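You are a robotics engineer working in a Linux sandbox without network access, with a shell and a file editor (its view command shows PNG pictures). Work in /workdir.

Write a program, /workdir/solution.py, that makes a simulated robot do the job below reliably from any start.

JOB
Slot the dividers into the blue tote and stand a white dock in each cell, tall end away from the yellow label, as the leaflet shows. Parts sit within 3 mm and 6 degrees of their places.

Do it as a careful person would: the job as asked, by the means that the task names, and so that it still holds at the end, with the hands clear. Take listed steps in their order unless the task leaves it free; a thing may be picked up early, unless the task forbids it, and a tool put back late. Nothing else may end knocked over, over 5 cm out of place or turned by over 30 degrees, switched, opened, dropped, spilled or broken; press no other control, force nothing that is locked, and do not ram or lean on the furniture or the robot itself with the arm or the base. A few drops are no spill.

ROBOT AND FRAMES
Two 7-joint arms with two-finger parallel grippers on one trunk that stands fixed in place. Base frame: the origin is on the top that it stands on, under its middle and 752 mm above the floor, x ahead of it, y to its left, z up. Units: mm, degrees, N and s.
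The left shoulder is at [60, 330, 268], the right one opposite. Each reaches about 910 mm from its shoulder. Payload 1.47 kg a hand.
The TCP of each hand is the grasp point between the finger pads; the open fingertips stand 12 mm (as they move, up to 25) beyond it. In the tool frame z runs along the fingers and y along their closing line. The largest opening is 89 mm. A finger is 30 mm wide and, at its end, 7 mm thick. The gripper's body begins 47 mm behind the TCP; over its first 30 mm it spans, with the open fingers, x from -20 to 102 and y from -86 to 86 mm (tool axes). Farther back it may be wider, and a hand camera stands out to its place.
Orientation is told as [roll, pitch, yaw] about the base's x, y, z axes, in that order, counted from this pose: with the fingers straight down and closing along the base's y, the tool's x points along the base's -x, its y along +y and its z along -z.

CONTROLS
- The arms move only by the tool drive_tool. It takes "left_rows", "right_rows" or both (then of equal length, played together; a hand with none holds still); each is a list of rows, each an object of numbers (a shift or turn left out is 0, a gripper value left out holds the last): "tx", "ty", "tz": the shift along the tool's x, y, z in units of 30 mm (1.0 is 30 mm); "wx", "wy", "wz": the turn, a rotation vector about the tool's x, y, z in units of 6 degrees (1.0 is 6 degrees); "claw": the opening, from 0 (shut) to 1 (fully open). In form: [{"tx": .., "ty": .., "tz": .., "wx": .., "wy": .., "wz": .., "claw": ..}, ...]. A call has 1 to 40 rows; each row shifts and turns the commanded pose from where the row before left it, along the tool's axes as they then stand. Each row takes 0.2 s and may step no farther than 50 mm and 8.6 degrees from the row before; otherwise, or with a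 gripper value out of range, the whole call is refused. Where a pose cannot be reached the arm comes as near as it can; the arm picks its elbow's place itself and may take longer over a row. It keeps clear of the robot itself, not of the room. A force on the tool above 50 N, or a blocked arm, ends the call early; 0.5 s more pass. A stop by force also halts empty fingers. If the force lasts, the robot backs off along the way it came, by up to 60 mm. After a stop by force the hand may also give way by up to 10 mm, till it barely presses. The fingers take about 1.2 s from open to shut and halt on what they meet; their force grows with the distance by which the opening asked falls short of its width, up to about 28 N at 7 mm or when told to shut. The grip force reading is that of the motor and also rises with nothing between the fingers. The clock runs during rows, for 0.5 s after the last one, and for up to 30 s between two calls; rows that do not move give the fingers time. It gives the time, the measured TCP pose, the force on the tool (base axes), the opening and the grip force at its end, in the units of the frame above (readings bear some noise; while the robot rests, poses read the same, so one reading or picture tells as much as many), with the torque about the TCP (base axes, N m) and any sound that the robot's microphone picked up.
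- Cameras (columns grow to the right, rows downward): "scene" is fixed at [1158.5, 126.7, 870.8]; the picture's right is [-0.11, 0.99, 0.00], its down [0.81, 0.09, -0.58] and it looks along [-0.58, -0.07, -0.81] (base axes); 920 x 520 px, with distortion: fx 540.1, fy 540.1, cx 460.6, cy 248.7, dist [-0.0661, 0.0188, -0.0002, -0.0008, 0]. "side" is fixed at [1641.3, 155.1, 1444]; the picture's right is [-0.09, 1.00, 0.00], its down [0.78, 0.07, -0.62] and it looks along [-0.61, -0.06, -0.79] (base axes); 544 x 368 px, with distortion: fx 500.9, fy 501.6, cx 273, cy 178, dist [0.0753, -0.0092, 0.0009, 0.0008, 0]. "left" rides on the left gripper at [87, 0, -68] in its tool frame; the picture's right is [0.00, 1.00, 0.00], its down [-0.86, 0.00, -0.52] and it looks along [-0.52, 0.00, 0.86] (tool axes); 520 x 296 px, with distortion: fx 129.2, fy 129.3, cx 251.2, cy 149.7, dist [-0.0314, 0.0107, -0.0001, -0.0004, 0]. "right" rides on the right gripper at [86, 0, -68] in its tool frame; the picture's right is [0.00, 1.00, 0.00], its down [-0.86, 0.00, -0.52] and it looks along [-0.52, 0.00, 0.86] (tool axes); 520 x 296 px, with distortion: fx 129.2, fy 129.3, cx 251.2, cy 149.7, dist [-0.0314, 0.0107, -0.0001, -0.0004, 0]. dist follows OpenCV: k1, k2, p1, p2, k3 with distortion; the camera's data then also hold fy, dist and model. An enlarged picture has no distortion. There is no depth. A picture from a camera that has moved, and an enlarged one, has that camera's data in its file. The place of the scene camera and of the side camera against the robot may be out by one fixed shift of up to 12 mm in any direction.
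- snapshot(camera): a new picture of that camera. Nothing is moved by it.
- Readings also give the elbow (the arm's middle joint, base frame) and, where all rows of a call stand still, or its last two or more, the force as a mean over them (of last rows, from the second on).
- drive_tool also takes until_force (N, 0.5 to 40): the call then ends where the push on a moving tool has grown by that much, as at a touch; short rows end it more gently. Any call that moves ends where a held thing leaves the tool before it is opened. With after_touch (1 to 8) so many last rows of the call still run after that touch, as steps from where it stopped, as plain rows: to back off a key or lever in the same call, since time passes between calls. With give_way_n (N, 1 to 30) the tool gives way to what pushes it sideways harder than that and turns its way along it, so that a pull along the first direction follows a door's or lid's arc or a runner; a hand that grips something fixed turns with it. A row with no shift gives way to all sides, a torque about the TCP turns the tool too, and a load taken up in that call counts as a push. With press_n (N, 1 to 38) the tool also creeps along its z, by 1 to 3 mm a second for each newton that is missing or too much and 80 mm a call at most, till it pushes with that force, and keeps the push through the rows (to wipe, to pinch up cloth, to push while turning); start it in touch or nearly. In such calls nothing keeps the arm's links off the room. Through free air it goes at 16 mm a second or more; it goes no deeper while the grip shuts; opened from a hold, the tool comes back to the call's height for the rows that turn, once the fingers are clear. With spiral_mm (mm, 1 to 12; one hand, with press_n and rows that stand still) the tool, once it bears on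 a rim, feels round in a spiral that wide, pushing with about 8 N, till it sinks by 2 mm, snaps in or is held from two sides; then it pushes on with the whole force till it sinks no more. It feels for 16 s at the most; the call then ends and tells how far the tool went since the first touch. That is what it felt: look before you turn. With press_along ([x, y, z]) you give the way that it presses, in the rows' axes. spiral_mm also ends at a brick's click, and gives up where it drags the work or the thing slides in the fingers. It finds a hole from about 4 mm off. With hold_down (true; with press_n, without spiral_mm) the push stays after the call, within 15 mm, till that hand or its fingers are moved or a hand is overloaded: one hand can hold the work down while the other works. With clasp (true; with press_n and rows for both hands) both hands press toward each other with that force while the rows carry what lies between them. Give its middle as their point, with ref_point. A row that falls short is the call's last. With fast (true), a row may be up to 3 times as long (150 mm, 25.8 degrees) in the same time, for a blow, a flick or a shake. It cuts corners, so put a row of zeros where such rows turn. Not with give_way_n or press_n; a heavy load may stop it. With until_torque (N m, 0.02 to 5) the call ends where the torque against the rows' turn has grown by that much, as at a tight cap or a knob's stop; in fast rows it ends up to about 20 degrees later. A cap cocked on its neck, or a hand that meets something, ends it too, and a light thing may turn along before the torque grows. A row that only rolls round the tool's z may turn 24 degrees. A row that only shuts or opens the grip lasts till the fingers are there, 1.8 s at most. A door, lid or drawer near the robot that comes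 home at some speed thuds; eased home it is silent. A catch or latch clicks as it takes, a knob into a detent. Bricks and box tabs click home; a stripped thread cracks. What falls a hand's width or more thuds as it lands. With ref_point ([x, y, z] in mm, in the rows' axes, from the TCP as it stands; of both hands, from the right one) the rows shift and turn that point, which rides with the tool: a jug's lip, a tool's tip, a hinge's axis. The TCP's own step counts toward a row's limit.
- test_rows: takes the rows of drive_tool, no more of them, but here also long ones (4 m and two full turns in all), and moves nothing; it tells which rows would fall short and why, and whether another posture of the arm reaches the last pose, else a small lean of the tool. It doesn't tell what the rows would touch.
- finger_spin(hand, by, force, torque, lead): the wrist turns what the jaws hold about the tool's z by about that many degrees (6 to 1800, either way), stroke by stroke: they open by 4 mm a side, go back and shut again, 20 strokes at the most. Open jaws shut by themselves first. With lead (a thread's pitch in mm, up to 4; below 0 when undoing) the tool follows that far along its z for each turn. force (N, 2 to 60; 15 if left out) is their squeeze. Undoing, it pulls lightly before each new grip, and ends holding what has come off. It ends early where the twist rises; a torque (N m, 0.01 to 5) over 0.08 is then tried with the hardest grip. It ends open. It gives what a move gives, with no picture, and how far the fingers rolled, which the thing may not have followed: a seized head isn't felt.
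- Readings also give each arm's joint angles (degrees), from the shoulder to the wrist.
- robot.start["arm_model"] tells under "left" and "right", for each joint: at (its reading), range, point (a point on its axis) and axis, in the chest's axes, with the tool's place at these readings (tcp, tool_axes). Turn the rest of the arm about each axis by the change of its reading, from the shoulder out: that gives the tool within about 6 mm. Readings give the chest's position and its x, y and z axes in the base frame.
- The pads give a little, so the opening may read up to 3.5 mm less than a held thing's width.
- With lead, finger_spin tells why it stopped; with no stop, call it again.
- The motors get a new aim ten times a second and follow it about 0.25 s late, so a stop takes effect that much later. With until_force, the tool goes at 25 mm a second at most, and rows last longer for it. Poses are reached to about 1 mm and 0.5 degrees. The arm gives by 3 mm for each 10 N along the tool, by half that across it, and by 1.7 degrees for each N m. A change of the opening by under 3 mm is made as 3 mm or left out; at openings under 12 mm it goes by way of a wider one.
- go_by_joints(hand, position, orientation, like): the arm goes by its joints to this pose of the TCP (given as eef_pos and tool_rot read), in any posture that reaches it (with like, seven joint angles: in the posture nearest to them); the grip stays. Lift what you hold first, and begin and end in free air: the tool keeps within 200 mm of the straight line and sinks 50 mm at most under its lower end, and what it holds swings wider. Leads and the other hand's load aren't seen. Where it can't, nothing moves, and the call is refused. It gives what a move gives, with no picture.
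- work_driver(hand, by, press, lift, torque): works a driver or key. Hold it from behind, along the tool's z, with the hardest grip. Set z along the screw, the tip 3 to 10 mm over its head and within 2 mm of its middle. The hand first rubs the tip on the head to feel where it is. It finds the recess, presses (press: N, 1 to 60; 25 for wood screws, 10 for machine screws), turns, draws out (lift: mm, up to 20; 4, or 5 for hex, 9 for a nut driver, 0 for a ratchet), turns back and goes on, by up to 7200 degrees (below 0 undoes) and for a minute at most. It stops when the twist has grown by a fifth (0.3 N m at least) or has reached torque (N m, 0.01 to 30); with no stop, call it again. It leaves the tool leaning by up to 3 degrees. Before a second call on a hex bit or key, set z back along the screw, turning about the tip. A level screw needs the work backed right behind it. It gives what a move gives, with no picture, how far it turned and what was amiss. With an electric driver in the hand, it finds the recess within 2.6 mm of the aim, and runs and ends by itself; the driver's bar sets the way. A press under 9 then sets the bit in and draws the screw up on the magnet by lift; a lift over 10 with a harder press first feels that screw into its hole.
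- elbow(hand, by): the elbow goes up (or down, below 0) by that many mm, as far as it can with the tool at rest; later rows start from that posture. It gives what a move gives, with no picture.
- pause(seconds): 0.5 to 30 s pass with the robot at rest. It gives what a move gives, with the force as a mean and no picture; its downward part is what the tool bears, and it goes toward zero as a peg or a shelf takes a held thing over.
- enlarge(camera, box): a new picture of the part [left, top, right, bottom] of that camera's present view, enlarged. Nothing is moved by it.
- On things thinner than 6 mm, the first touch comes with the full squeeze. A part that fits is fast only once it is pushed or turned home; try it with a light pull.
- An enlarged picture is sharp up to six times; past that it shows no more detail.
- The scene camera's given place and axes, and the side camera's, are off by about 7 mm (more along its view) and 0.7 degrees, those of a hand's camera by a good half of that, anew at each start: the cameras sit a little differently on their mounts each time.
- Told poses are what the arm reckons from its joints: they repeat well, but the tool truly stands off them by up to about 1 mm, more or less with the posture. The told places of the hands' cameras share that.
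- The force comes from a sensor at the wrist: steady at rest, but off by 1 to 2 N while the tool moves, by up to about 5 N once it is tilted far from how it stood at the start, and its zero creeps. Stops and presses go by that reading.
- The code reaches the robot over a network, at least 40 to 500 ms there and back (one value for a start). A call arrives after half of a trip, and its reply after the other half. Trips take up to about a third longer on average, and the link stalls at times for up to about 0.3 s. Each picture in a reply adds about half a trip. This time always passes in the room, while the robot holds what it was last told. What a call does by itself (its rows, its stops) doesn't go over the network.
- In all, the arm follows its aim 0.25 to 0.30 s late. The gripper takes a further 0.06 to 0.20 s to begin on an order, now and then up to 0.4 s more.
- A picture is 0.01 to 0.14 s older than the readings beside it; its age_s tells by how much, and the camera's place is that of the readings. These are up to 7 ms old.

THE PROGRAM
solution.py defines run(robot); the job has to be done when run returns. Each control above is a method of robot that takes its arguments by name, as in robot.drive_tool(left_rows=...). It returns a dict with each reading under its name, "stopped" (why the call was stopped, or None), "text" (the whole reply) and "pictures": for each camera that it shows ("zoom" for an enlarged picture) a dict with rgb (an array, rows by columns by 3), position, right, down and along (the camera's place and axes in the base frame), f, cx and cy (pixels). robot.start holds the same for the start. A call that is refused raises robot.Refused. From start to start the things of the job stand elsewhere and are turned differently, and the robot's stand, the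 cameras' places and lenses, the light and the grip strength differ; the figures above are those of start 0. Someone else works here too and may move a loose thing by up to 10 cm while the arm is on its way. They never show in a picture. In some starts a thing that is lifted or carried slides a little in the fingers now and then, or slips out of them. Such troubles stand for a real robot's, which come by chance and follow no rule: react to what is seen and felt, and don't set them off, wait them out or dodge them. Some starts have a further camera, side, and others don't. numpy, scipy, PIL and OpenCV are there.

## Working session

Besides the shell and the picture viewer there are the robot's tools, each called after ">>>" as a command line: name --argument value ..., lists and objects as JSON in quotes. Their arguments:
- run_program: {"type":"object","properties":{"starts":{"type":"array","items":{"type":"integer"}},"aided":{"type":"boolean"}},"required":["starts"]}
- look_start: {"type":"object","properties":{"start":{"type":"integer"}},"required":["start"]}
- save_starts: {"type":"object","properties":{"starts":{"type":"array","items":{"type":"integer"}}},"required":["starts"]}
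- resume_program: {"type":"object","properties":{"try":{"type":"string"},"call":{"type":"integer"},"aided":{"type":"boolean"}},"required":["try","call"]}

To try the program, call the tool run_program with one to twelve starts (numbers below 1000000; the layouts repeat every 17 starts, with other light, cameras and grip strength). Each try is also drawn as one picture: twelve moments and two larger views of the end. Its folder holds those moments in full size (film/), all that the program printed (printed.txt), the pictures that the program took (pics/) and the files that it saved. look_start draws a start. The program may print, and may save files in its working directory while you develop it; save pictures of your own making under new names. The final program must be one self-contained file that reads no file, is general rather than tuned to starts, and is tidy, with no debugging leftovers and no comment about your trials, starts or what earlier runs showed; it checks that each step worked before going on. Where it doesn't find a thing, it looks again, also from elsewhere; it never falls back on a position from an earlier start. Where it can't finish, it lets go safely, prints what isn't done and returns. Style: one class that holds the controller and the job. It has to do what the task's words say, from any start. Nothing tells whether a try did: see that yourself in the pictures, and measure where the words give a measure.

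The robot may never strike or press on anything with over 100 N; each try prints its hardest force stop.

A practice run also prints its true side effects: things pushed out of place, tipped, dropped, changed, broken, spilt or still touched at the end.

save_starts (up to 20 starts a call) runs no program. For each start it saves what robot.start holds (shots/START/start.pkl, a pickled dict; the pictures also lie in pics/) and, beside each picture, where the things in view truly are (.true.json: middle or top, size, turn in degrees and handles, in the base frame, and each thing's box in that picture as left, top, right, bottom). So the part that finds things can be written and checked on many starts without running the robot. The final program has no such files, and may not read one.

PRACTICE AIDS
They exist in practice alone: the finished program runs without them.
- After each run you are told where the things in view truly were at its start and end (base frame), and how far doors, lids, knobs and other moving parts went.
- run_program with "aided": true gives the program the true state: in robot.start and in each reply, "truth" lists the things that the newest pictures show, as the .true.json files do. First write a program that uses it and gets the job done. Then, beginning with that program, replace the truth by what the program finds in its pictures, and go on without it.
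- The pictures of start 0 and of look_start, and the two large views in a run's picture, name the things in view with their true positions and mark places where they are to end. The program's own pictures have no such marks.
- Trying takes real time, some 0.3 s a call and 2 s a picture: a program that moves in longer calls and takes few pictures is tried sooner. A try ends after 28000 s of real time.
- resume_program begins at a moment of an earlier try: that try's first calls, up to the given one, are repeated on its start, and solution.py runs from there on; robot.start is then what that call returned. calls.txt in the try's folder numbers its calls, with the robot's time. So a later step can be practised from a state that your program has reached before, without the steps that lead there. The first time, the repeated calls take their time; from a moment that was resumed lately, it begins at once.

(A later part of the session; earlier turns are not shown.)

```bash
cd /workdir && cat src/b_vision.py src/c_arm.py src/d_grasps.py
```

```text
# ---------------------------------------------------------------- pictures

def make_view(picture, camera, mount, balls):
    """A picture with its lens, its told and its corrected pose, and the robot's balls at that moment."""
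    told = shift(picture["position"])
    told[:3, :3] = Rotation.from_matrix(np.c_[picture["right"], picture["down"], picture["along"]]).as_matrix()
    return SimpleNamespace(
        camera=camera, rgb=np.asarray(picture["rgb"], np.float32), told=told, pose=told @ motion(mount),
        focal=np.array([picture["f"], picture.get("fy", picture["f"])]), dist=picture.get("dist"),
        centre=np.array([picture["cx"], picture["cy"]]) - 0.5, balls=balls, cache={})


def project(view, points):
    local = (points - view.pose[:3, 3]) @ view.pose[:3, :3]
    flat = np.clip(local[..., :2] / np.maximum(local[..., 2:], 1e-3), -5, 5)
    if view.dist is not None:
        k1, k2, p1, p2, k3 = view.dist
        square = (flat ** 2).sum(-1, keepdims=True)
        gain = 1 + square * (k1 + square * (k2 + square * k3)) + 2 * (flat @ [p2, p1])[..., None]
        flat = flat * gain + square * [p2, p1]
    return flat * view.focal + view.centre


def sample(image, pixels):
    """The image's values at an array of pixels with two leading axes; zero outside it."""
    return cv2.remap(image, pixels.astype(np.float32), None, cv2.INTER_LINEAR)


def channel(view, colour):
    """An image in which things of that colour are bright."""
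    if colour not in view.cache:
        red, green, blue = np.moveaxis(view.rgb, 2, 0)
        view.cache[colour] = {
            "white": lambda: view.rgb.mean(2) - 0.6 * np.abs(cv2.GaussianBlur(red - blue, (0, 0), 0.7)),
            "blue": lambda: blue - red,
            "tan": lambda: 200 * np.maximum(red - blue, 0) / (red + blue + 20),
            "yellow": lambda: 200 * (green - blue - 2 * np.abs(red - green)) / (green + blue + 20),
            "black": lambda: -blue}[colour]()
    return view.cache[colour]


def falls(image, blur):
    """For each pixel the way in which the image falls; its length nears 1 on a clear edge."""
    smooth = cv2.GaussianBlur(image, (0, 0), blur)
    slope = -np.dstack(np.gradient(smooth)[::-1]) * np.hypot(blur, 1)
    return slope / (np.linalg.norm(slope, axis=2, keepdims=True) + 4)


def in_sight(view, points, solids):
    """Which points lie in the picture, with neither the robot nor one of the solids in front of them."""
    eye, pixels = view.pose[:3, 3], project(view, points)
    seen = ((pixels > 3) & (pixels < np.array(view.rgb.shape[1::-1]) - 4)).all(1)
    depths, rays = np.linalg.norm(points - eye, axis=1), unit(points - eye)
    balls = view.balls[np.linalg.norm(view.balls[:, :3] - eye, axis=1) > view.balls[:, 3] + 12]
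    along = rays @ (balls[:, :3] - eye).T
    across = ((balls[:, :3] - eye) ** 2).sum(1) - along ** 2
    seen &= ~((across < balls[:, 3] ** 2) & (along > 0) & (along < depths[:, None])).any(1)
    if len(solids):
        rates = np.einsum("ri,spi->rsp", rays, solids[..., :3]) + 1e-9
        crossings = -(solids[..., :3] @ eye + solids[..., 3]) / rates
        enter, leave = np.where(rates < 0, crossings, 0).max(2), np.where(rates > 0, crossings, 1e9).min(2)
        seen &= ~((enter < leave) & (enter < depths[:, None] - 4)).any(1)
    return seen


def facing(kind, pose, eye):
    """The edge samples that show from the eye: points, directions and the ways toward their darker side."""
    points, tangents, normal, outward, other_normal, other_outward = np.moveaxis(kind.edges, 1, 0)
    to_eye = (eye - pose[:3, 3]) @ pose[:3, :3] - points
    first, second = (normal * to_eye).sum(1) > 0, (other_normal * to_eye).sum(1) > 0
    lighter = (normal - other_normal) @ pose[2, :3]
    outward = np.where((first & (~second | (lighter > 0)))[:, None], outward, other_outward)
    shown = (first ^ second) | (first & second & (np.abs(lighter) > 0.5) & (kind.colour == "white"))
    return np.array([points, points + tangents, points + outward])[:, shown]


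def crossing(pixels, ahead, beyond):
    """Unit steps across the edges that run from pixels to ahead, toward beyond."""
    across = unit(ahead - pixels) @ [[0, 1], [-1, 0]]
    return across * np.sign(((beyond - pixels) * across).sum(1))[:, None]


def outline(kind, pose, view, solids):
    """The shape's edge samples that are in sight, with the ways in which the picture falls across them."""
    samples = facing(kind, pose, view.pose[:3, 3])
    samples = samples[:, in_sight(view, placed(pose, samples[0]), solids)]
    pixels = project(view, placed(pose, samples))
    scale = view.focal[0] / np.linalg.norm(pose[:3, 3] - view.pose[:3, 3])
    return SimpleNamespace(view=view, points=samples[0], pixels=pixels[0], across=crossing(*pixels), scale=scale)


def outlines(kind, pose, views, solids):
    return [line for line in (outline(kind, pose, view, solids) for view in views) if len(line.points) > 3]


def agreement(kind, poses, lines, blur):
    """How well the outlines lie on edges of the pictures (up to 1) for each pose, at a blur in mm."""
    total, count = np.zeros(len(poses)), 10
    for line in lines:
        key = kind.colour, 2 ** int(np.clip(np.round(np.log2(blur * line.scale)), 0, 3))
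        if key not in line.view.cache:
            line.view.cache[key] = falls(channel(line.view, kind.colour), key[1]).astype(np.float32)
        found = sample(line.view.cache[key], project(line.view, placed(poses, line.points)))
        total += np.einsum("pei,ei->p", found, line.across)
        count += len(line.points)
    return total / count


def score(kind, pose, views, solids):
    return agreement(kind, pose[None], outlines(kind, pose, views, solids), 0.7)[0]


def search(kind, pose, spread, views, solids, rounds=7, count=250):
    """Narrows a cloud of poses, spread so widely in the shape's own axes, down on the pictures' edges."""
    random = np.random.default_rng(0)
    mean, scatter = np.zeros(6), np.diag(np.square(spread) + 1e-6)
    for index in range(rounds):
        if index % 2 == 0:
            lines = outlines(kind, pose @ motion(mean), views, solids)
        steps = np.vstack([mean, random.multivariate_normal(mean, scatter, count)])
        blur = max(0.7, 0.5 * np.median(spread[:3]) * 0.65 ** index)
        best = steps[np.argsort(-agreement(kind, pose @ motion(steps), lines, blur))[:count // 16]]
        mean, scatter = best[:count // 40].mean(0), 0.8 * np.cov(best.T) + 0.15 * scatter
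    return pose @ motion(mean)


def edge_pixels(kind, line, reach):
    """The outline's samples that have a clear edge within reach pixels, moved on to that edge."""
    offsets = np.arange(-reach - 2, reach + 2.1, 0.25)
    sideways = np.arange(-2, 3)[:, None] * (line.across @ [[0, 1], [-1, 0]])[:, None, None]
    grid = line.pixels[:, None, None] + offsets[:, None, None] * line.across[:, None, None] + sideways
    profiles = map_coordinates(channel(line.view, kind.colour), [grid[..., 1], grid[..., 0]], order=1, mode="nearest")
    slopes = -4 * gaussian_filter1d(profiles.mean(2), 2.5, axis=1, order=1)
    peaks = slopes[:, 8:-8].argmax(1) + 8
    before, top, after = (slopes[np.arange(len(peaks)), peaks + k] for k in (-1, 0, 1))
    clear = (top > 2.5) & (top > before) & (top > after)
    moves = offsets[peaks] + 0.125 * (before - after) / np.minimum(before - 2 * top + after, -1e-9)
    return SimpleNamespace(view=line.view, points=line.points[clear], across=line.across[clear], scale=line.scale,
                           pixels=(line.pixels + moves[:, None] * line.across)[clear])


def misses(line, poses):
    """How far each sample is off its edge for each pose, in units of the edge's uncertainty."""
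    gaps = project(line.view, placed(poses, line.points)) - line.pixels
    return (gaps * line.across).sum(-1) / max(1.0, 0.6 * line.scale)


def polish(kind, pose, spread, views, solids, prior=None):
    """Fits a pose that is nearly right to the edges; it is held to prior within spread."""
    prior = pose if prior is None else prior
    step, stiffness = step_between(prior, pose), np.maximum(spread, 0.01) ** -2.0
    for reach in (2.0, 1.0):
        lines = [edge_pixels(kind, line, max(1.5, reach * line.scale))
                 for line in outlines(kind, prior @ motion(step), views, solids)]
        for _ in range(4 if lines else 0):
            poses = prior @ motion(step + 0.01 * np.eye(7, 6, -1))
            errors = np.hstack([misses(line, poses) for line in lines])
            rates = (errors[1:] - errors[0]) / 0.01
            weighted = rates / (1 + errors[0] ** 2)
            step -= np.linalg.solve(weighted @ rates.T + np.diag(stiffness), weighted @ errors[0] + stiffness * step)
    return prior @ motion(step)


def match(kind, poses, view, half_size, count):
    """Slides poses that share one place over the table in one view, and gives those that fit best."""
    pitch, eye, middle = 2.0, view.pose[:3, 3], poses[0][:2, 3]
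    band = 8 * eye[2] / half_size
    heights = placed(poses, kind.corners)[..., 2]
    level = max(heights.max() - band / 2, heights.mean())
    xs, ys = (np.arange(-half_size, half_size, pitch) + centre for centre in middle)
    grid = np.dstack([*np.meshgrid(xs, ys), np.full((len(ys), len(xs)), level)])
    blur = max(0.3, 0.7 * view.focal[0] / np.linalg.norm(poses[0][:3, 3] - eye))
    flat = sample(cv2.GaussianBlur(channel(view, kind.colour), (0, 0), blur), project(view, grid))
    slopes = cv2.split(falls(flat, 1.0).astype(np.float32))
    best, best_index = np.zeros(flat.shape, np.float32), np.zeros(flat.shape, int)
    for index, pose in enumerate(poses):
        samples = placed(pose, facing(kind, pose, eye))
        rays = samples[:, np.abs(samples[0, :, 2] - level) < band] - eye
        cells = (eye[:2] + rays[..., :2] * (level - eye[2]) / rays[..., 2:] - middle) / pitch
        radius = int(np.abs(cells).max()) + 1
        kernel = np.zeros((2 * radius + 1, 2 * radius + 1, 2), np.float32)
        columns, rows = np.round(cells[0].T).astype(int) + radius
        np.add.at(kernel, (rows, columns), crossing(*cells) / (len(rows) + 10))
        fit = sum(cv2.filter2D(slope, -1, part) for slope, part in zip(slopes, cv2.split(kernel)))
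        best_index[fit > best] = index
        best = np.maximum(best, fit)
    peaks = np.argwhere((best == cv2.dilate(best, np.ones((11, 11)))) & (best > 0.2))
    peaks = sorted(map(tuple, peaks), key=lambda peak: -best[peak])[:count]
    return [shift([xs[j] - middle[0], ys[i] - middle[1], 0]) @ poses[best_index[i, j]] for i, j in peaks]


# ---------------------------------------------------------------- the arms

FINGERS_DOWN = np.diag([-1.0, 1.0, -1.0, 1.0])
WIDEST = 88.9


def arm_model(start, hand):
    model, chest = start["arm_model"][hand], np.array(start["chest position"])
    tool = shift(chest + model["tcp"])
    tool[:3, :3] = Rotation.from_matrix(np.transpose(model["tool_axes"])).as_matrix()
    return SimpleNamespace(at=np.array(model["at"]), limits=np.array(model["range"]), points=chest + model["point"],
                           axes=unit(np.array(model["axis"])), tool=tool, sign=1 if hand == "right" else -1)


def skeleton(arm, joints):
    """The tool's pose, and a point on each joint's axis with that axis."""
    moves = [np.eye(4)]
    for point, axis, angle in zip(arm.points, arm.axes, joints - arm.at):
        swing = turn(axis, angle)
        swing[:3, 3] = point - swing[:3, :3] @ point
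        moves.append(moves[-1] @ swing)
    moves = np.array(moves[1:])
    return (moves[-1] @ arm.tool, np.einsum("jab,jb->ja", moves[:, :3, :3], arm.points) + moves[:, :3, 3],
            np.einsum("jab,jb->ja", moves[:, :3, :3], arm.axes))


def solve(arm, pose, joints, free=np.ones(7)):
    """The joint angles that reach a pose with the least motion of the free joints, or None."""
    for _ in range(40):
        tool, points, axes = skeleton(arm, joints)
        error = np.r_[(pose[:3, 3] - tool[:3, 3]) / 300, cv2.Rodrigues(pose[:3, :3] @ tool[:3, :3].T)[0].ravel()]
        if error @ error < 1e-7:
            inside = (joints > arm.limits[:, 0] + 2) & (joints < arm.limits[:, 1] - 2)
            return joints if inside.all() else None
        rates = np.vstack([np.cross(axes, tool[:3, 3] - points).T / 300, axes.T]) * free
        change = rates.T @ np.linalg.solve(rates @ rates.T + 1e-4 * np.eye(6), error)
        joints = joints + np.degrees(change) * min(1, 0.3 / np.abs(change).max())
    return None


def posture(arm, pose, swivel=0):
    """Joint angles for a pose with the elbow up and the upper arm rolled by swivel, or None."""
    reach = pose[:3, 3] - 247 * pose[:3, 2] - arm.points[0]
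    bearing = np.degrees(np.arctan2(reach[1], reach[0]))
    roll = np.degrees(np.arctan2(reach @ pose[:3, 1], reach @ pose[:3, 0]))
    guess = np.array([arm.sign * (bearing - swivel / 2), 20, arm.sign * swivel, 100, 0, 60, -arm.sign * roll])
    return solve(arm, pose, guess, np.array([1, 1, 0, 1, 1, 1, 1]))


def fingertip(opening):
    """How far the fingertips stand beyond the TCP."""
    return np.sqrt(55 ** 2 - (opening / 2 - 9) ** 2) - 30


def beads(start, end, radius, count):
    return np.c_[np.linspace(start, end, count), np.full(count, radius)]


def hand_balls(opening):
    """The gripper and its camera as balls [x, y, z, radius] in the tool's frame."""
    pad, tip = opening / 2, fingertip(opening)
    half = np.vstack([
        beads((-12, pad + 3.5, tip - 3), (12, pad + 3.5, tip - 3), 3.5, 5),
        beads((-12, pad + 3.5, tip - 10), (12, pad + 3.5, tip - 10), 3.5, 5),
        beads((-9, pad + 7, tip - 20), (9, pad + 7, tip - 20), 7, 3),
        beads((-9, pad + 8, tip - 32), (9, pad + 8, tip - 32), 8, 3),
        beads((0, pad + 15, tip - 48), (0, pad + 26, tip - 62), 15, 2),
        beads((0, pad + 26, tip - 62), (0, 35, -90), 16, 3),
        beads((87, 14, -80), (50, 14, -100), 22, 2)])
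    return np.vstack([half, half * [1, -1, 1, 1], beads((0, 0, -100), (0, 0, -245), 50, 4), [[-35, 0, -95, 32]]])


def moved_balls(pose, balls):
    return np.c_[placed(pose, balls[:, :3]), balls[:, 3]]


def arm_balls(arm, joints, tool_balls):
    """The arm from its shoulder on, with what is given in the tool's frame, as balls."""
    tool, (shoulder, _, upper, elbow, wrist, _, _), axes = skeleton(arm, joints)
    _, inward, along, elbow_in, forearm, wrist_in, _ = arm.sign * axes
    housing = shoulder + box((-40, 40), (-25, 15, 55, 100), (-20, 35, 80, 120)) @ [np.cross(inward, along), inward, along]
    return np.vstack([
        np.c_[housing, np.full(len(housing), 33)], beads(shoulder + 150 * along, upper - 20 * along, 52, 5),
        beads(elbow, elbow - 75 * elbow_in, 60, 3), beads(wrist - 300 * forearm, wrist, 55, 8),
        beads(wrist - 90 * forearm - 45 * wrist_in, wrist - 55 * wrist_in, 50, 3), moved_balls(tool, tool_balls)])


# ---------------------------------------------------------------- grasps

def grasp(cost, tips, along, closing, width, spare, draw=0):
    """A way to hold a thing, in its frame: where the fingertips are, how they point and how they close.

    The jaws come down on it opened by spare more than its width, and draw back by draw as they shut.
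    """
    tool = shift(tips - fingertip(width) * along)
    tool[:3, :3] = np.c_[np.cross(closing, along), closing, along]
    return SimpleNamespace(cost=cost, start=tool @ shift(draw * Z), held=tool, width=width, opening=width + spare,
                           draw=draw)


def seating_grasps(kind, pose):
    """The grasps with which a thing can be put into its place, leaving room for the fingers there."""
    grasps = []
    if kind is DOCK:
        for side, lean, spare in product((1, -1), (0, 15, -15, 30, -30), (24, 12)):
            tips = 5 * Y + (11 + 12 * abs(np.sin(np.radians(lean)))) * Z
            grasps.append(grasp(abs(lean) / 4 - spare / 12, tips, -turn(X, lean)[:3, 2], side * X, 35, spare))
        return grasps
    offsets = (12, 62, -62) if kind is LONG else (COLUMN / 2, -COLUMN / 2, 1.5 * COLUMN, -1.5 * COLUMN)
    slope = np.degrees(np.arctan2(pose[2, 2], abs(pose[2, 1])))
    for side, (rank, offset) in product((1, -1), enumerate(offsets)):
        grasps += [grasp(10 * rank - spare / 10, Z - side * offset * X, -Z, side * Y, 2.4, spare) for spare in (20, 12)]
        if -15 < slope < 40:
            scoop = grasp(10 * rank + 20, Z - side * offset * X, -Z, side * Y, 2.4, 60 - 0.9 * slope, 9)
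            raised = turn(X, np.sign(pose[2, 1]) * (slope - 45))
            scoop.start = shift(-17 * Z) @ raised @ shift(17 * Z) @ scoop.start
            grasps.append(scoop)
    return grasps


def moving_grasps(kind, pose):
    """Further grasps, which serve only to bring a thing to where it can be taken properly."""
    if kind is not DOCK:
        return [grasp(abs(offset) / 15 - depth / 2 - spare / 8, offset * X + depth * face * Y, face * Y, side * Z, 34, spare)
                for face, side, offset, depth, spare in
                product((1, -1), (1, -1), (0, 25, -25, 50, -50, 75, -75), (9, 5, 1.2), (16, 7))]
    grasps = []
    for (closing, width), side, lean, depth in product(((X, 37), (Y, 61)), (1, -1), range(0, 360, 15), (4, -6, -12)):
        along = -turn(closing, lean)[:3, 2]
        cost = 12 * (1 + along @ pose[2, :3]) - depth / 2 + width / 12
        grasps.append(grasp(cost, 4 * pose[2, :3] + depth * along, along, side * closing, width, 26))
    return grasps
```

```bash
cd /workdir && cat src/e_job.py
```

```text
# ---------------------------------------------------------------- the controller and the job

HANDS = ("left", "right")
HOVER, AMPLE_ROOM, SEEN = 68, 8, 0.35
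NO_SOLIDS, NO_BALLS = np.zeros((0, 6, 4)), np.zeros((0, 4))


def lowest(kind, pose):
    return placed(pose, kind.corners)[:, 2].min()


def solid(kind, pose):
    return kind.planes @ inverse(pose)


def twins(kind, pose):
    """The poses in which a thing looks just as it does in this one."""
    return [pose] if kind is DOCK else [pose, pose @ turn(Z, 180)]


def lookalikes(kind, pose):
    """The poses that are easily taken for this one."""
    return [pose, pose @ turn(Z if kind is DOCK else X, 180)]


def attitudes(kind, fallen):
    """The ways in which a part may stand on the mat or, if it has fallen, lie about."""
    if not fallen:
        yaws = range(0, 360, 6) if kind is DOCK else range(0, 180, 2)
        return np.array([shift(-lowest(kind, np.eye(4)) * Z) @ turn(Z, yaw) for yaw in yaws])
    if kind is DOCK:
        turns = Rotation.random(2500, random_state=0).as_rotvec(degrees=True)
        return shift(40 * Z) @ motion(np.c_[0 * turns, turns])
    return np.array([shift(25 * Z) @ turn(Z, yaw) @ turn(X, roll) for yaw in range(0, 180, 2) for roll in range(0, 180, 20)])


def corner_gap(kind, pose, other):
    return np.linalg.norm(placed(pose, kind.corners) - placed(other, kind.corners), axis=1).max()


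def fills(thing, place):
    return thing.kind is place.kind and any(np.less(apart(pose, place.pose), (2.8, 4.5)).all()
                                            for pose in twins(thing.kind, thing.pose))


def release_opening(width):
    return max(width + 7, 14)


def slide_spread(grip):
    """How far a held thing may be off: little along the jaws' closing line, and more where it can slide."""
    closing = np.abs(grip[:3, 1])
    return np.r_[3 - 2 * closing, 0.7 + 1.8 * closing]


class TotePacker:
    """Sees, plans and moves. A step that fails raises RuntimeError, and the job goes on from a fresh look."""

    def __init__(self, robot):
        self.robot = robot
        self.readings = dict(robot.start)
        self.arms = {hand: arm_model(robot.start, hand) for hand in HANDS}
        self.mounts = {camera: np.zeros(6) for camera in robot.start["pictures"]}
        self.lenses = {camera: make_view(picture, camera, np.zeros(6), NO_BALLS)
                       for camera, picture in robot.start["pictures"].items()}
        self.on_tool = {hand: inverse(self.tool(hand)) @ self.lenses[hand].told for hand in HANDS}
        self.fixed_cameras = [camera for camera in self.lenses if camera not in HANDS]
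        self.rests = {hand: posture(arm, shift(arm.points[0] + [240, 0, 250]) @ turn(Z, 35 * arm.sign) @ FINGERS_DOWN)
                      for hand, arm in self.arms.items()}
        self.trunk = np.vstack([beads(0 * Z, 900 * Z, 45, 19)] +
                               [beads(arm.points[0] - 260 * Z, arm.points[0] - 140 * Z, 58, 4)
                                for arm in self.arms.values()])
        self.tote, self.leaflet, self.ground = None, NO_SOLIDS, NO_SOLIDS
        self.places, self.things, self.free_spots, self.failed_grips = [], [], [], []
        self.load = None

    # -------- readings and plain moves

    def call(self, control, **arguments):
        reply = getattr(self.robot, control)(**arguments)
        self.readings.update(reply)
        return reply

    def tool(self, hand):
        pose = shift(self.readings[hand + "_eef_pos"])
        pose[:3, :3] = Rotation.from_euler("xyz", self.readings[hand + "_tool_rot"], degrees=True).as_matrix()
        return pose @ FINGERS_DOWN

    def joints(self, hand):
        return np.array(self.readings[hand + "_joint angles"])

    def opening(self, hand):
        return float(np.clip(self.readings[hand + "_opening"], 0, WIDEST))

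    def set_jaws(self, hand, opening):
        self.call("drive_tool", **{hand + "_rows": [{"claw": min(float(opening) / WIDEST, 1.0)}, {}]})

    def glide(self, hand, goal, pace=15, opening=None, **options):
        """Moves the tool in a straight line, by pace mm a row, and tells whether nothing stopped it."""
        step = step_between(self.tool(hand), goal)
        count = int(min(39, max(np.linalg.norm(step[:3]) / pace, np.linalg.norm(step[3:]) / 6))) + 1
        rows = []
        for index in range(count):
            way = step[:3] @ motion(step * index / count)[:3, :3]
            rows.append(dict(zip(("tx", "ty", "tz", "wx", "wy", "wz"), (np.r_[way / 30, step[3:] / 6] / count).tolist())))
            if opening is not None:
                rows[-1]["claw"] = float(np.interp(index + 1, (0, count), (self.opening(hand), opening)) / WIDEST)
        return not self.call("drive_tool", **{hand + "_rows": rows}, **options)["stopped"]

    # -------- keeping clear

    def solids(self, *without):
        """All that stands on the table, but for the leaflet and the things named."""
        things = [thing for thing in self.things if not any(thing is other for other in without)]
        return np.vstack([self.ground] + [solid(thing.kind, thing.pose)[None] for thing in things])

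    def body(self, hands):
        return np.vstack([self.trunk] + [arm_balls(self.arms[hand], self.joints(hand), hand_balls(self.opening(hand)))
                                         for hand in hands])

    def room(self, hand, postures, tool_balls, solids):
        """The least clearance over some postures; that from the leaflet and the robot counts a third."""
        rest, least = self.body(set(HANDS) - {hand}), AMPLE_ROOM
        for joints in postures:
            balls = arm_balls(self.arms[hand], joints, tool_balls)
            wide = np.hstack([cdist(balls[:, :3], rest[:, :3]) - balls[:, 3:] - rest[:, 3],
                              clearances(balls, self.leaflet)])
            least = min(least, wide.min() / 3, clearances(balls, solids).min(initial=least) + 2)
        return least

    def route(self, hand, goal):
        """Postures that lead to the goal, drawn up toward the rest posture as far as the way needs it."""
        start, balls, solids = self.joints(hand), hand_balls(self.opening(hand)), self.solids()
        if self.load:
            thing = self.load.thing
            outer = np.c_[thing.kind.edges[::3, 0], np.zeros(len(thing.kind.edges[::3]))]
            balls, solids = np.vstack([balls, moved_balls(inverse(self.load.grip), outer)]), self.solids(thing)
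        needed = self.room(hand, [start, goal], balls, solids) - 0.7
        for shares in sorted(product((0, 0.08, 0.2, 0.5, 1), repeat=2), key=sum):
            stops = [start]
            for end, share in zip((start, goal, goal), shares + (0,)):
                stop = end + share * (self.rests[hand] - end) * [0, 1, 1, 1, 1, 1, 0]
                count = int(np.ceil(np.abs((stop - stops[-1]) * [1, 1, 1, 1, 1, 1, 0.3]).max() / 60))
                stops += list(np.linspace(stops[-1], stop, count + 1)[1:])
            if all(self.room(hand, np.linspace(a, b, 16), balls, solids) > needed for a, b in zip(stops, stops[1:])):
                return stops[1:]
        raise RuntimeError(f"the {hand} arm has no free way")

    def travel(self, hand, goal):
        """Takes an arm through free air to a posture."""
        for joints in self.route(hand, goal):
            pose = skeleton(self.arms[hand], joints)[0]
            angles = Rotation.from_matrix((pose @ FINGERS_DOWN)[:3, :3]).as_euler("xyz", degrees=True)
            try:
                self.call("go_by_joints", hand=hand, position=pose[:3, 3].tolist(), orientation=angles.tolist(),
                          like=joints.tolist())
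            except self.robot.Refused:
                self.glide(hand, pose)
            self.check_load()
            if max(apart(self.tool(hand), pose)) > 6:
                raise RuntimeError(f"the {hand} arm fell short of its goal")

    def park(self, hand):
        if np.abs(self.joints(hand) - self.rests[hand]).max() > 15:
            self.travel(hand, self.rests[hand])

    def reach(self, hand, goal):
        """Takes an arm to a posture, once the other one is out of its way."""
        self.park(HANDS[hand == "left"])
        self.travel(hand, goal)

    # -------- seeing

    def view(self, camera, points=None):
        """A new picture; given points, it is enlarged as far as it still shows them."""
        if points is None:
            picture = self.call("snapshot", camera=camera)["pictures"][camera]
        else:
            lens = self.lenses[camera]
            told = self.tool(camera) @ self.on_tool[camera] if camera in HANDS else lens.told
            lens.pose = told @ motion(self.mounts[camera])
            size = np.array(lens.rgb.shape[1::-1])
            pixels = np.clip(project(lens, points), 0, size)
            half = size / 2 * np.clip(((np.ptp(pixels, axis=0) + 24) / size).max(), 1 / 6, 0.9)
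            middle = np.clip((pixels.min(0) + pixels.max(0)) / 2, half, size - half)
            part = np.r_[middle - half, middle + half].astype(int).tolist()
            picture = self.call("enlarge", camera=camera, box=part)["pictures"]["zoom"]
        return make_view(picture, camera, self.mounts[camera], self.body(HANDS))

    def anchor(self, view, kind, pose, spread):
        """Corrects a view's pose by a shape whose pose is known, and tells whether it shows that shape."""
        found = search(kind, pose, np.multiply(spread, 1.5), [view], self.solids())
        found = polish(kind, found, spread, [view], self.solids(), pose)
        shown = score(kind, found, [view], self.solids()) > SEEN
        if shown:
            view.pose = pose @ inverse(found) @ view.pose
        return shown

    def calibrate(self, camera, kind, pose, spread):
        """Finds how a camera sits on its mount."""
        view = self.view(camera, placed(pose, kind.corners))
        shown = self.anchor(view, kind, pose, spread)
        self.mounts[camera] = step_between(view.told, view.pose)
        return shown

    def calibrate_hand(self, hand):
        return self.calibrate(hand, FINGERS, self.tool(hand), [3, 3, 3, 0.25, 0.25, 0.25])

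    def go_look(self, point, distance, heading):
        """Brings the nearer hand's camera over a point, looking about that way, and gives that hand."""
        ways = sorted(product((0, 20, -20, 40, -40), range(-180, 180, 30), (0, 80)),
                      key=lambda way: 3 * abs(way[0]) + abs(way[1]) + way[2])
        for hand in sorted(HANDS, key=lambda hand: np.linalg.norm(self.arms[hand].points[0] - point)):
            for lean, yaw, back in ways:
                aim = shift(point) @ turn(Z, heading + yaw) @ turn(Y, lean) @ FINGERS_DOWN
                joints = posture(self.arms[hand], aim @ shift([-40, 0, -distance - back]))
                if joints is not None and self.room(hand, [joints], hand_balls(WIDEST), self.solids()) >= AMPLE_ROOM:
                    self.reach(hand, joints)
                    self.set_jaws(hand, WIDEST)
                    return hand
        raise RuntimeError("no camera can be brought to where it is needed")

    def heading(self):
        return np.degrees(np.arctan2(self.tote[1, 0], self.tote[0, 0]))

    def find_tote(self, view):
        """Finds the tote and its label in a wide view, and measures it from close by."""
        turns = np.array([shift(500 * X) @ turn(Z, yaw) for yaw in range(0, 180, 3)])
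        labels = np.vstack([box(range(-30, 31, 5), [-113], range(10, 31, 5)),
                            box(range(-30, 31, 5), range(-140, -119, 5), [0])])
        for pose in match(TOTE, turns, view, 600, 2):
            pose = search(TOTE, pose, [3, 3, 3, 0.3, 0.3, 1.5], [view], NO_SOLIDS)
            sides = np.array([pose @ turn(Z, yaw) for yaw in range(0, 360, 90)])
            yellow = np.sort(sample(channel(view, "yellow"), project(view, placed(sides, labels))))[:, -20:].mean(1)
            if yellow.max() > 20:
                self.tote = sides[yellow.argmax()]
                return True
        return False

    def measure_tote(self):
        views = []
        for heading in (90, -90):
            hand = self.go_look(self.tote[:3, 3], 140, self.heading() + heading)
            self.calibrate_hand(hand)
            views.append(self.view(hand, placed(self.tote, 1.15 * TOTE.corners)))
        pose = search(TOTE, self.tote, [16, 16, 10, 0.3, 0.3, 1.5], views, NO_SOLIDS, 10)
        pose[:3, :3] = (upward(pose[:3, 2]) @ pose)[:3, :3]
        self.tote = polish(TOTE, pose, [3, 3, 3, 0, 0, 1], views, NO_SOLIDS)
        return score(TOTE, self.tote, views, NO_SOLIDS) > SEEN

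    def find_leaflet(self, views):
        """Finds the board behind the tote, which the arms have to clear together with its stand."""
        guesses = [self.tote @ shift([x, y, TABLE]) @ turn(Z, yaw)
                   for x, y, yaw in product(range(-100, 101, 50), (185, 225), (-6, 6))]
        poses = [search(LEAFLET, guess, [20, 15, 1, 0.3, 0.2, 4], views, NO_SOLIDS, 9) for guess in guesses]
        scores = [score(LEAFLET, pose, views, NO_SOLIDS) for pose in poses]
        if max(scores) > SEEN:
            self.leaflet = np.array([LEAFLET.planes, face_planes(LEAFLET_STAND)]) @ inverse(poses[np.argmax(scores)])
        return max(scores) > SEEN

    def find_workplace(self):
        """Clears the view, calibrates the cameras and finds the tote and the leaflet."""
        for hand in HANDS:
            self.glide(hand, shift(max(0, 380 - self.tool(hand)[2, 3]) * Z) @ self.tool(hand))
            self.park(hand)
            self.calibrate_hand(hand)
        views = [self.view(camera) for camera in self.fixed_cameras + list(HANDS)]
        if not any(self.find_tote(view) and self.find_leaflet(views) and self.measure_tote() for view in views):
            raise RuntimeError("the tote and its leaflet were not found")
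        for view in views[:-2]:
            self.calibrate(view.camera, TOTE, self.tote, [14, 14, 10, 0.5, 0.5, 0.5])
            view.pose = view.told @ motion(self.mounts[view.camera])
        self.find_leaflet(views)
        self.ground = np.array([face_planes(corners) for corners in GROUND]) @ inverse(self.tote)
        self.places = [SimpleNamespace(kind=kind, pose=self.tote @ pose) for kind, pose in PLACES]
```

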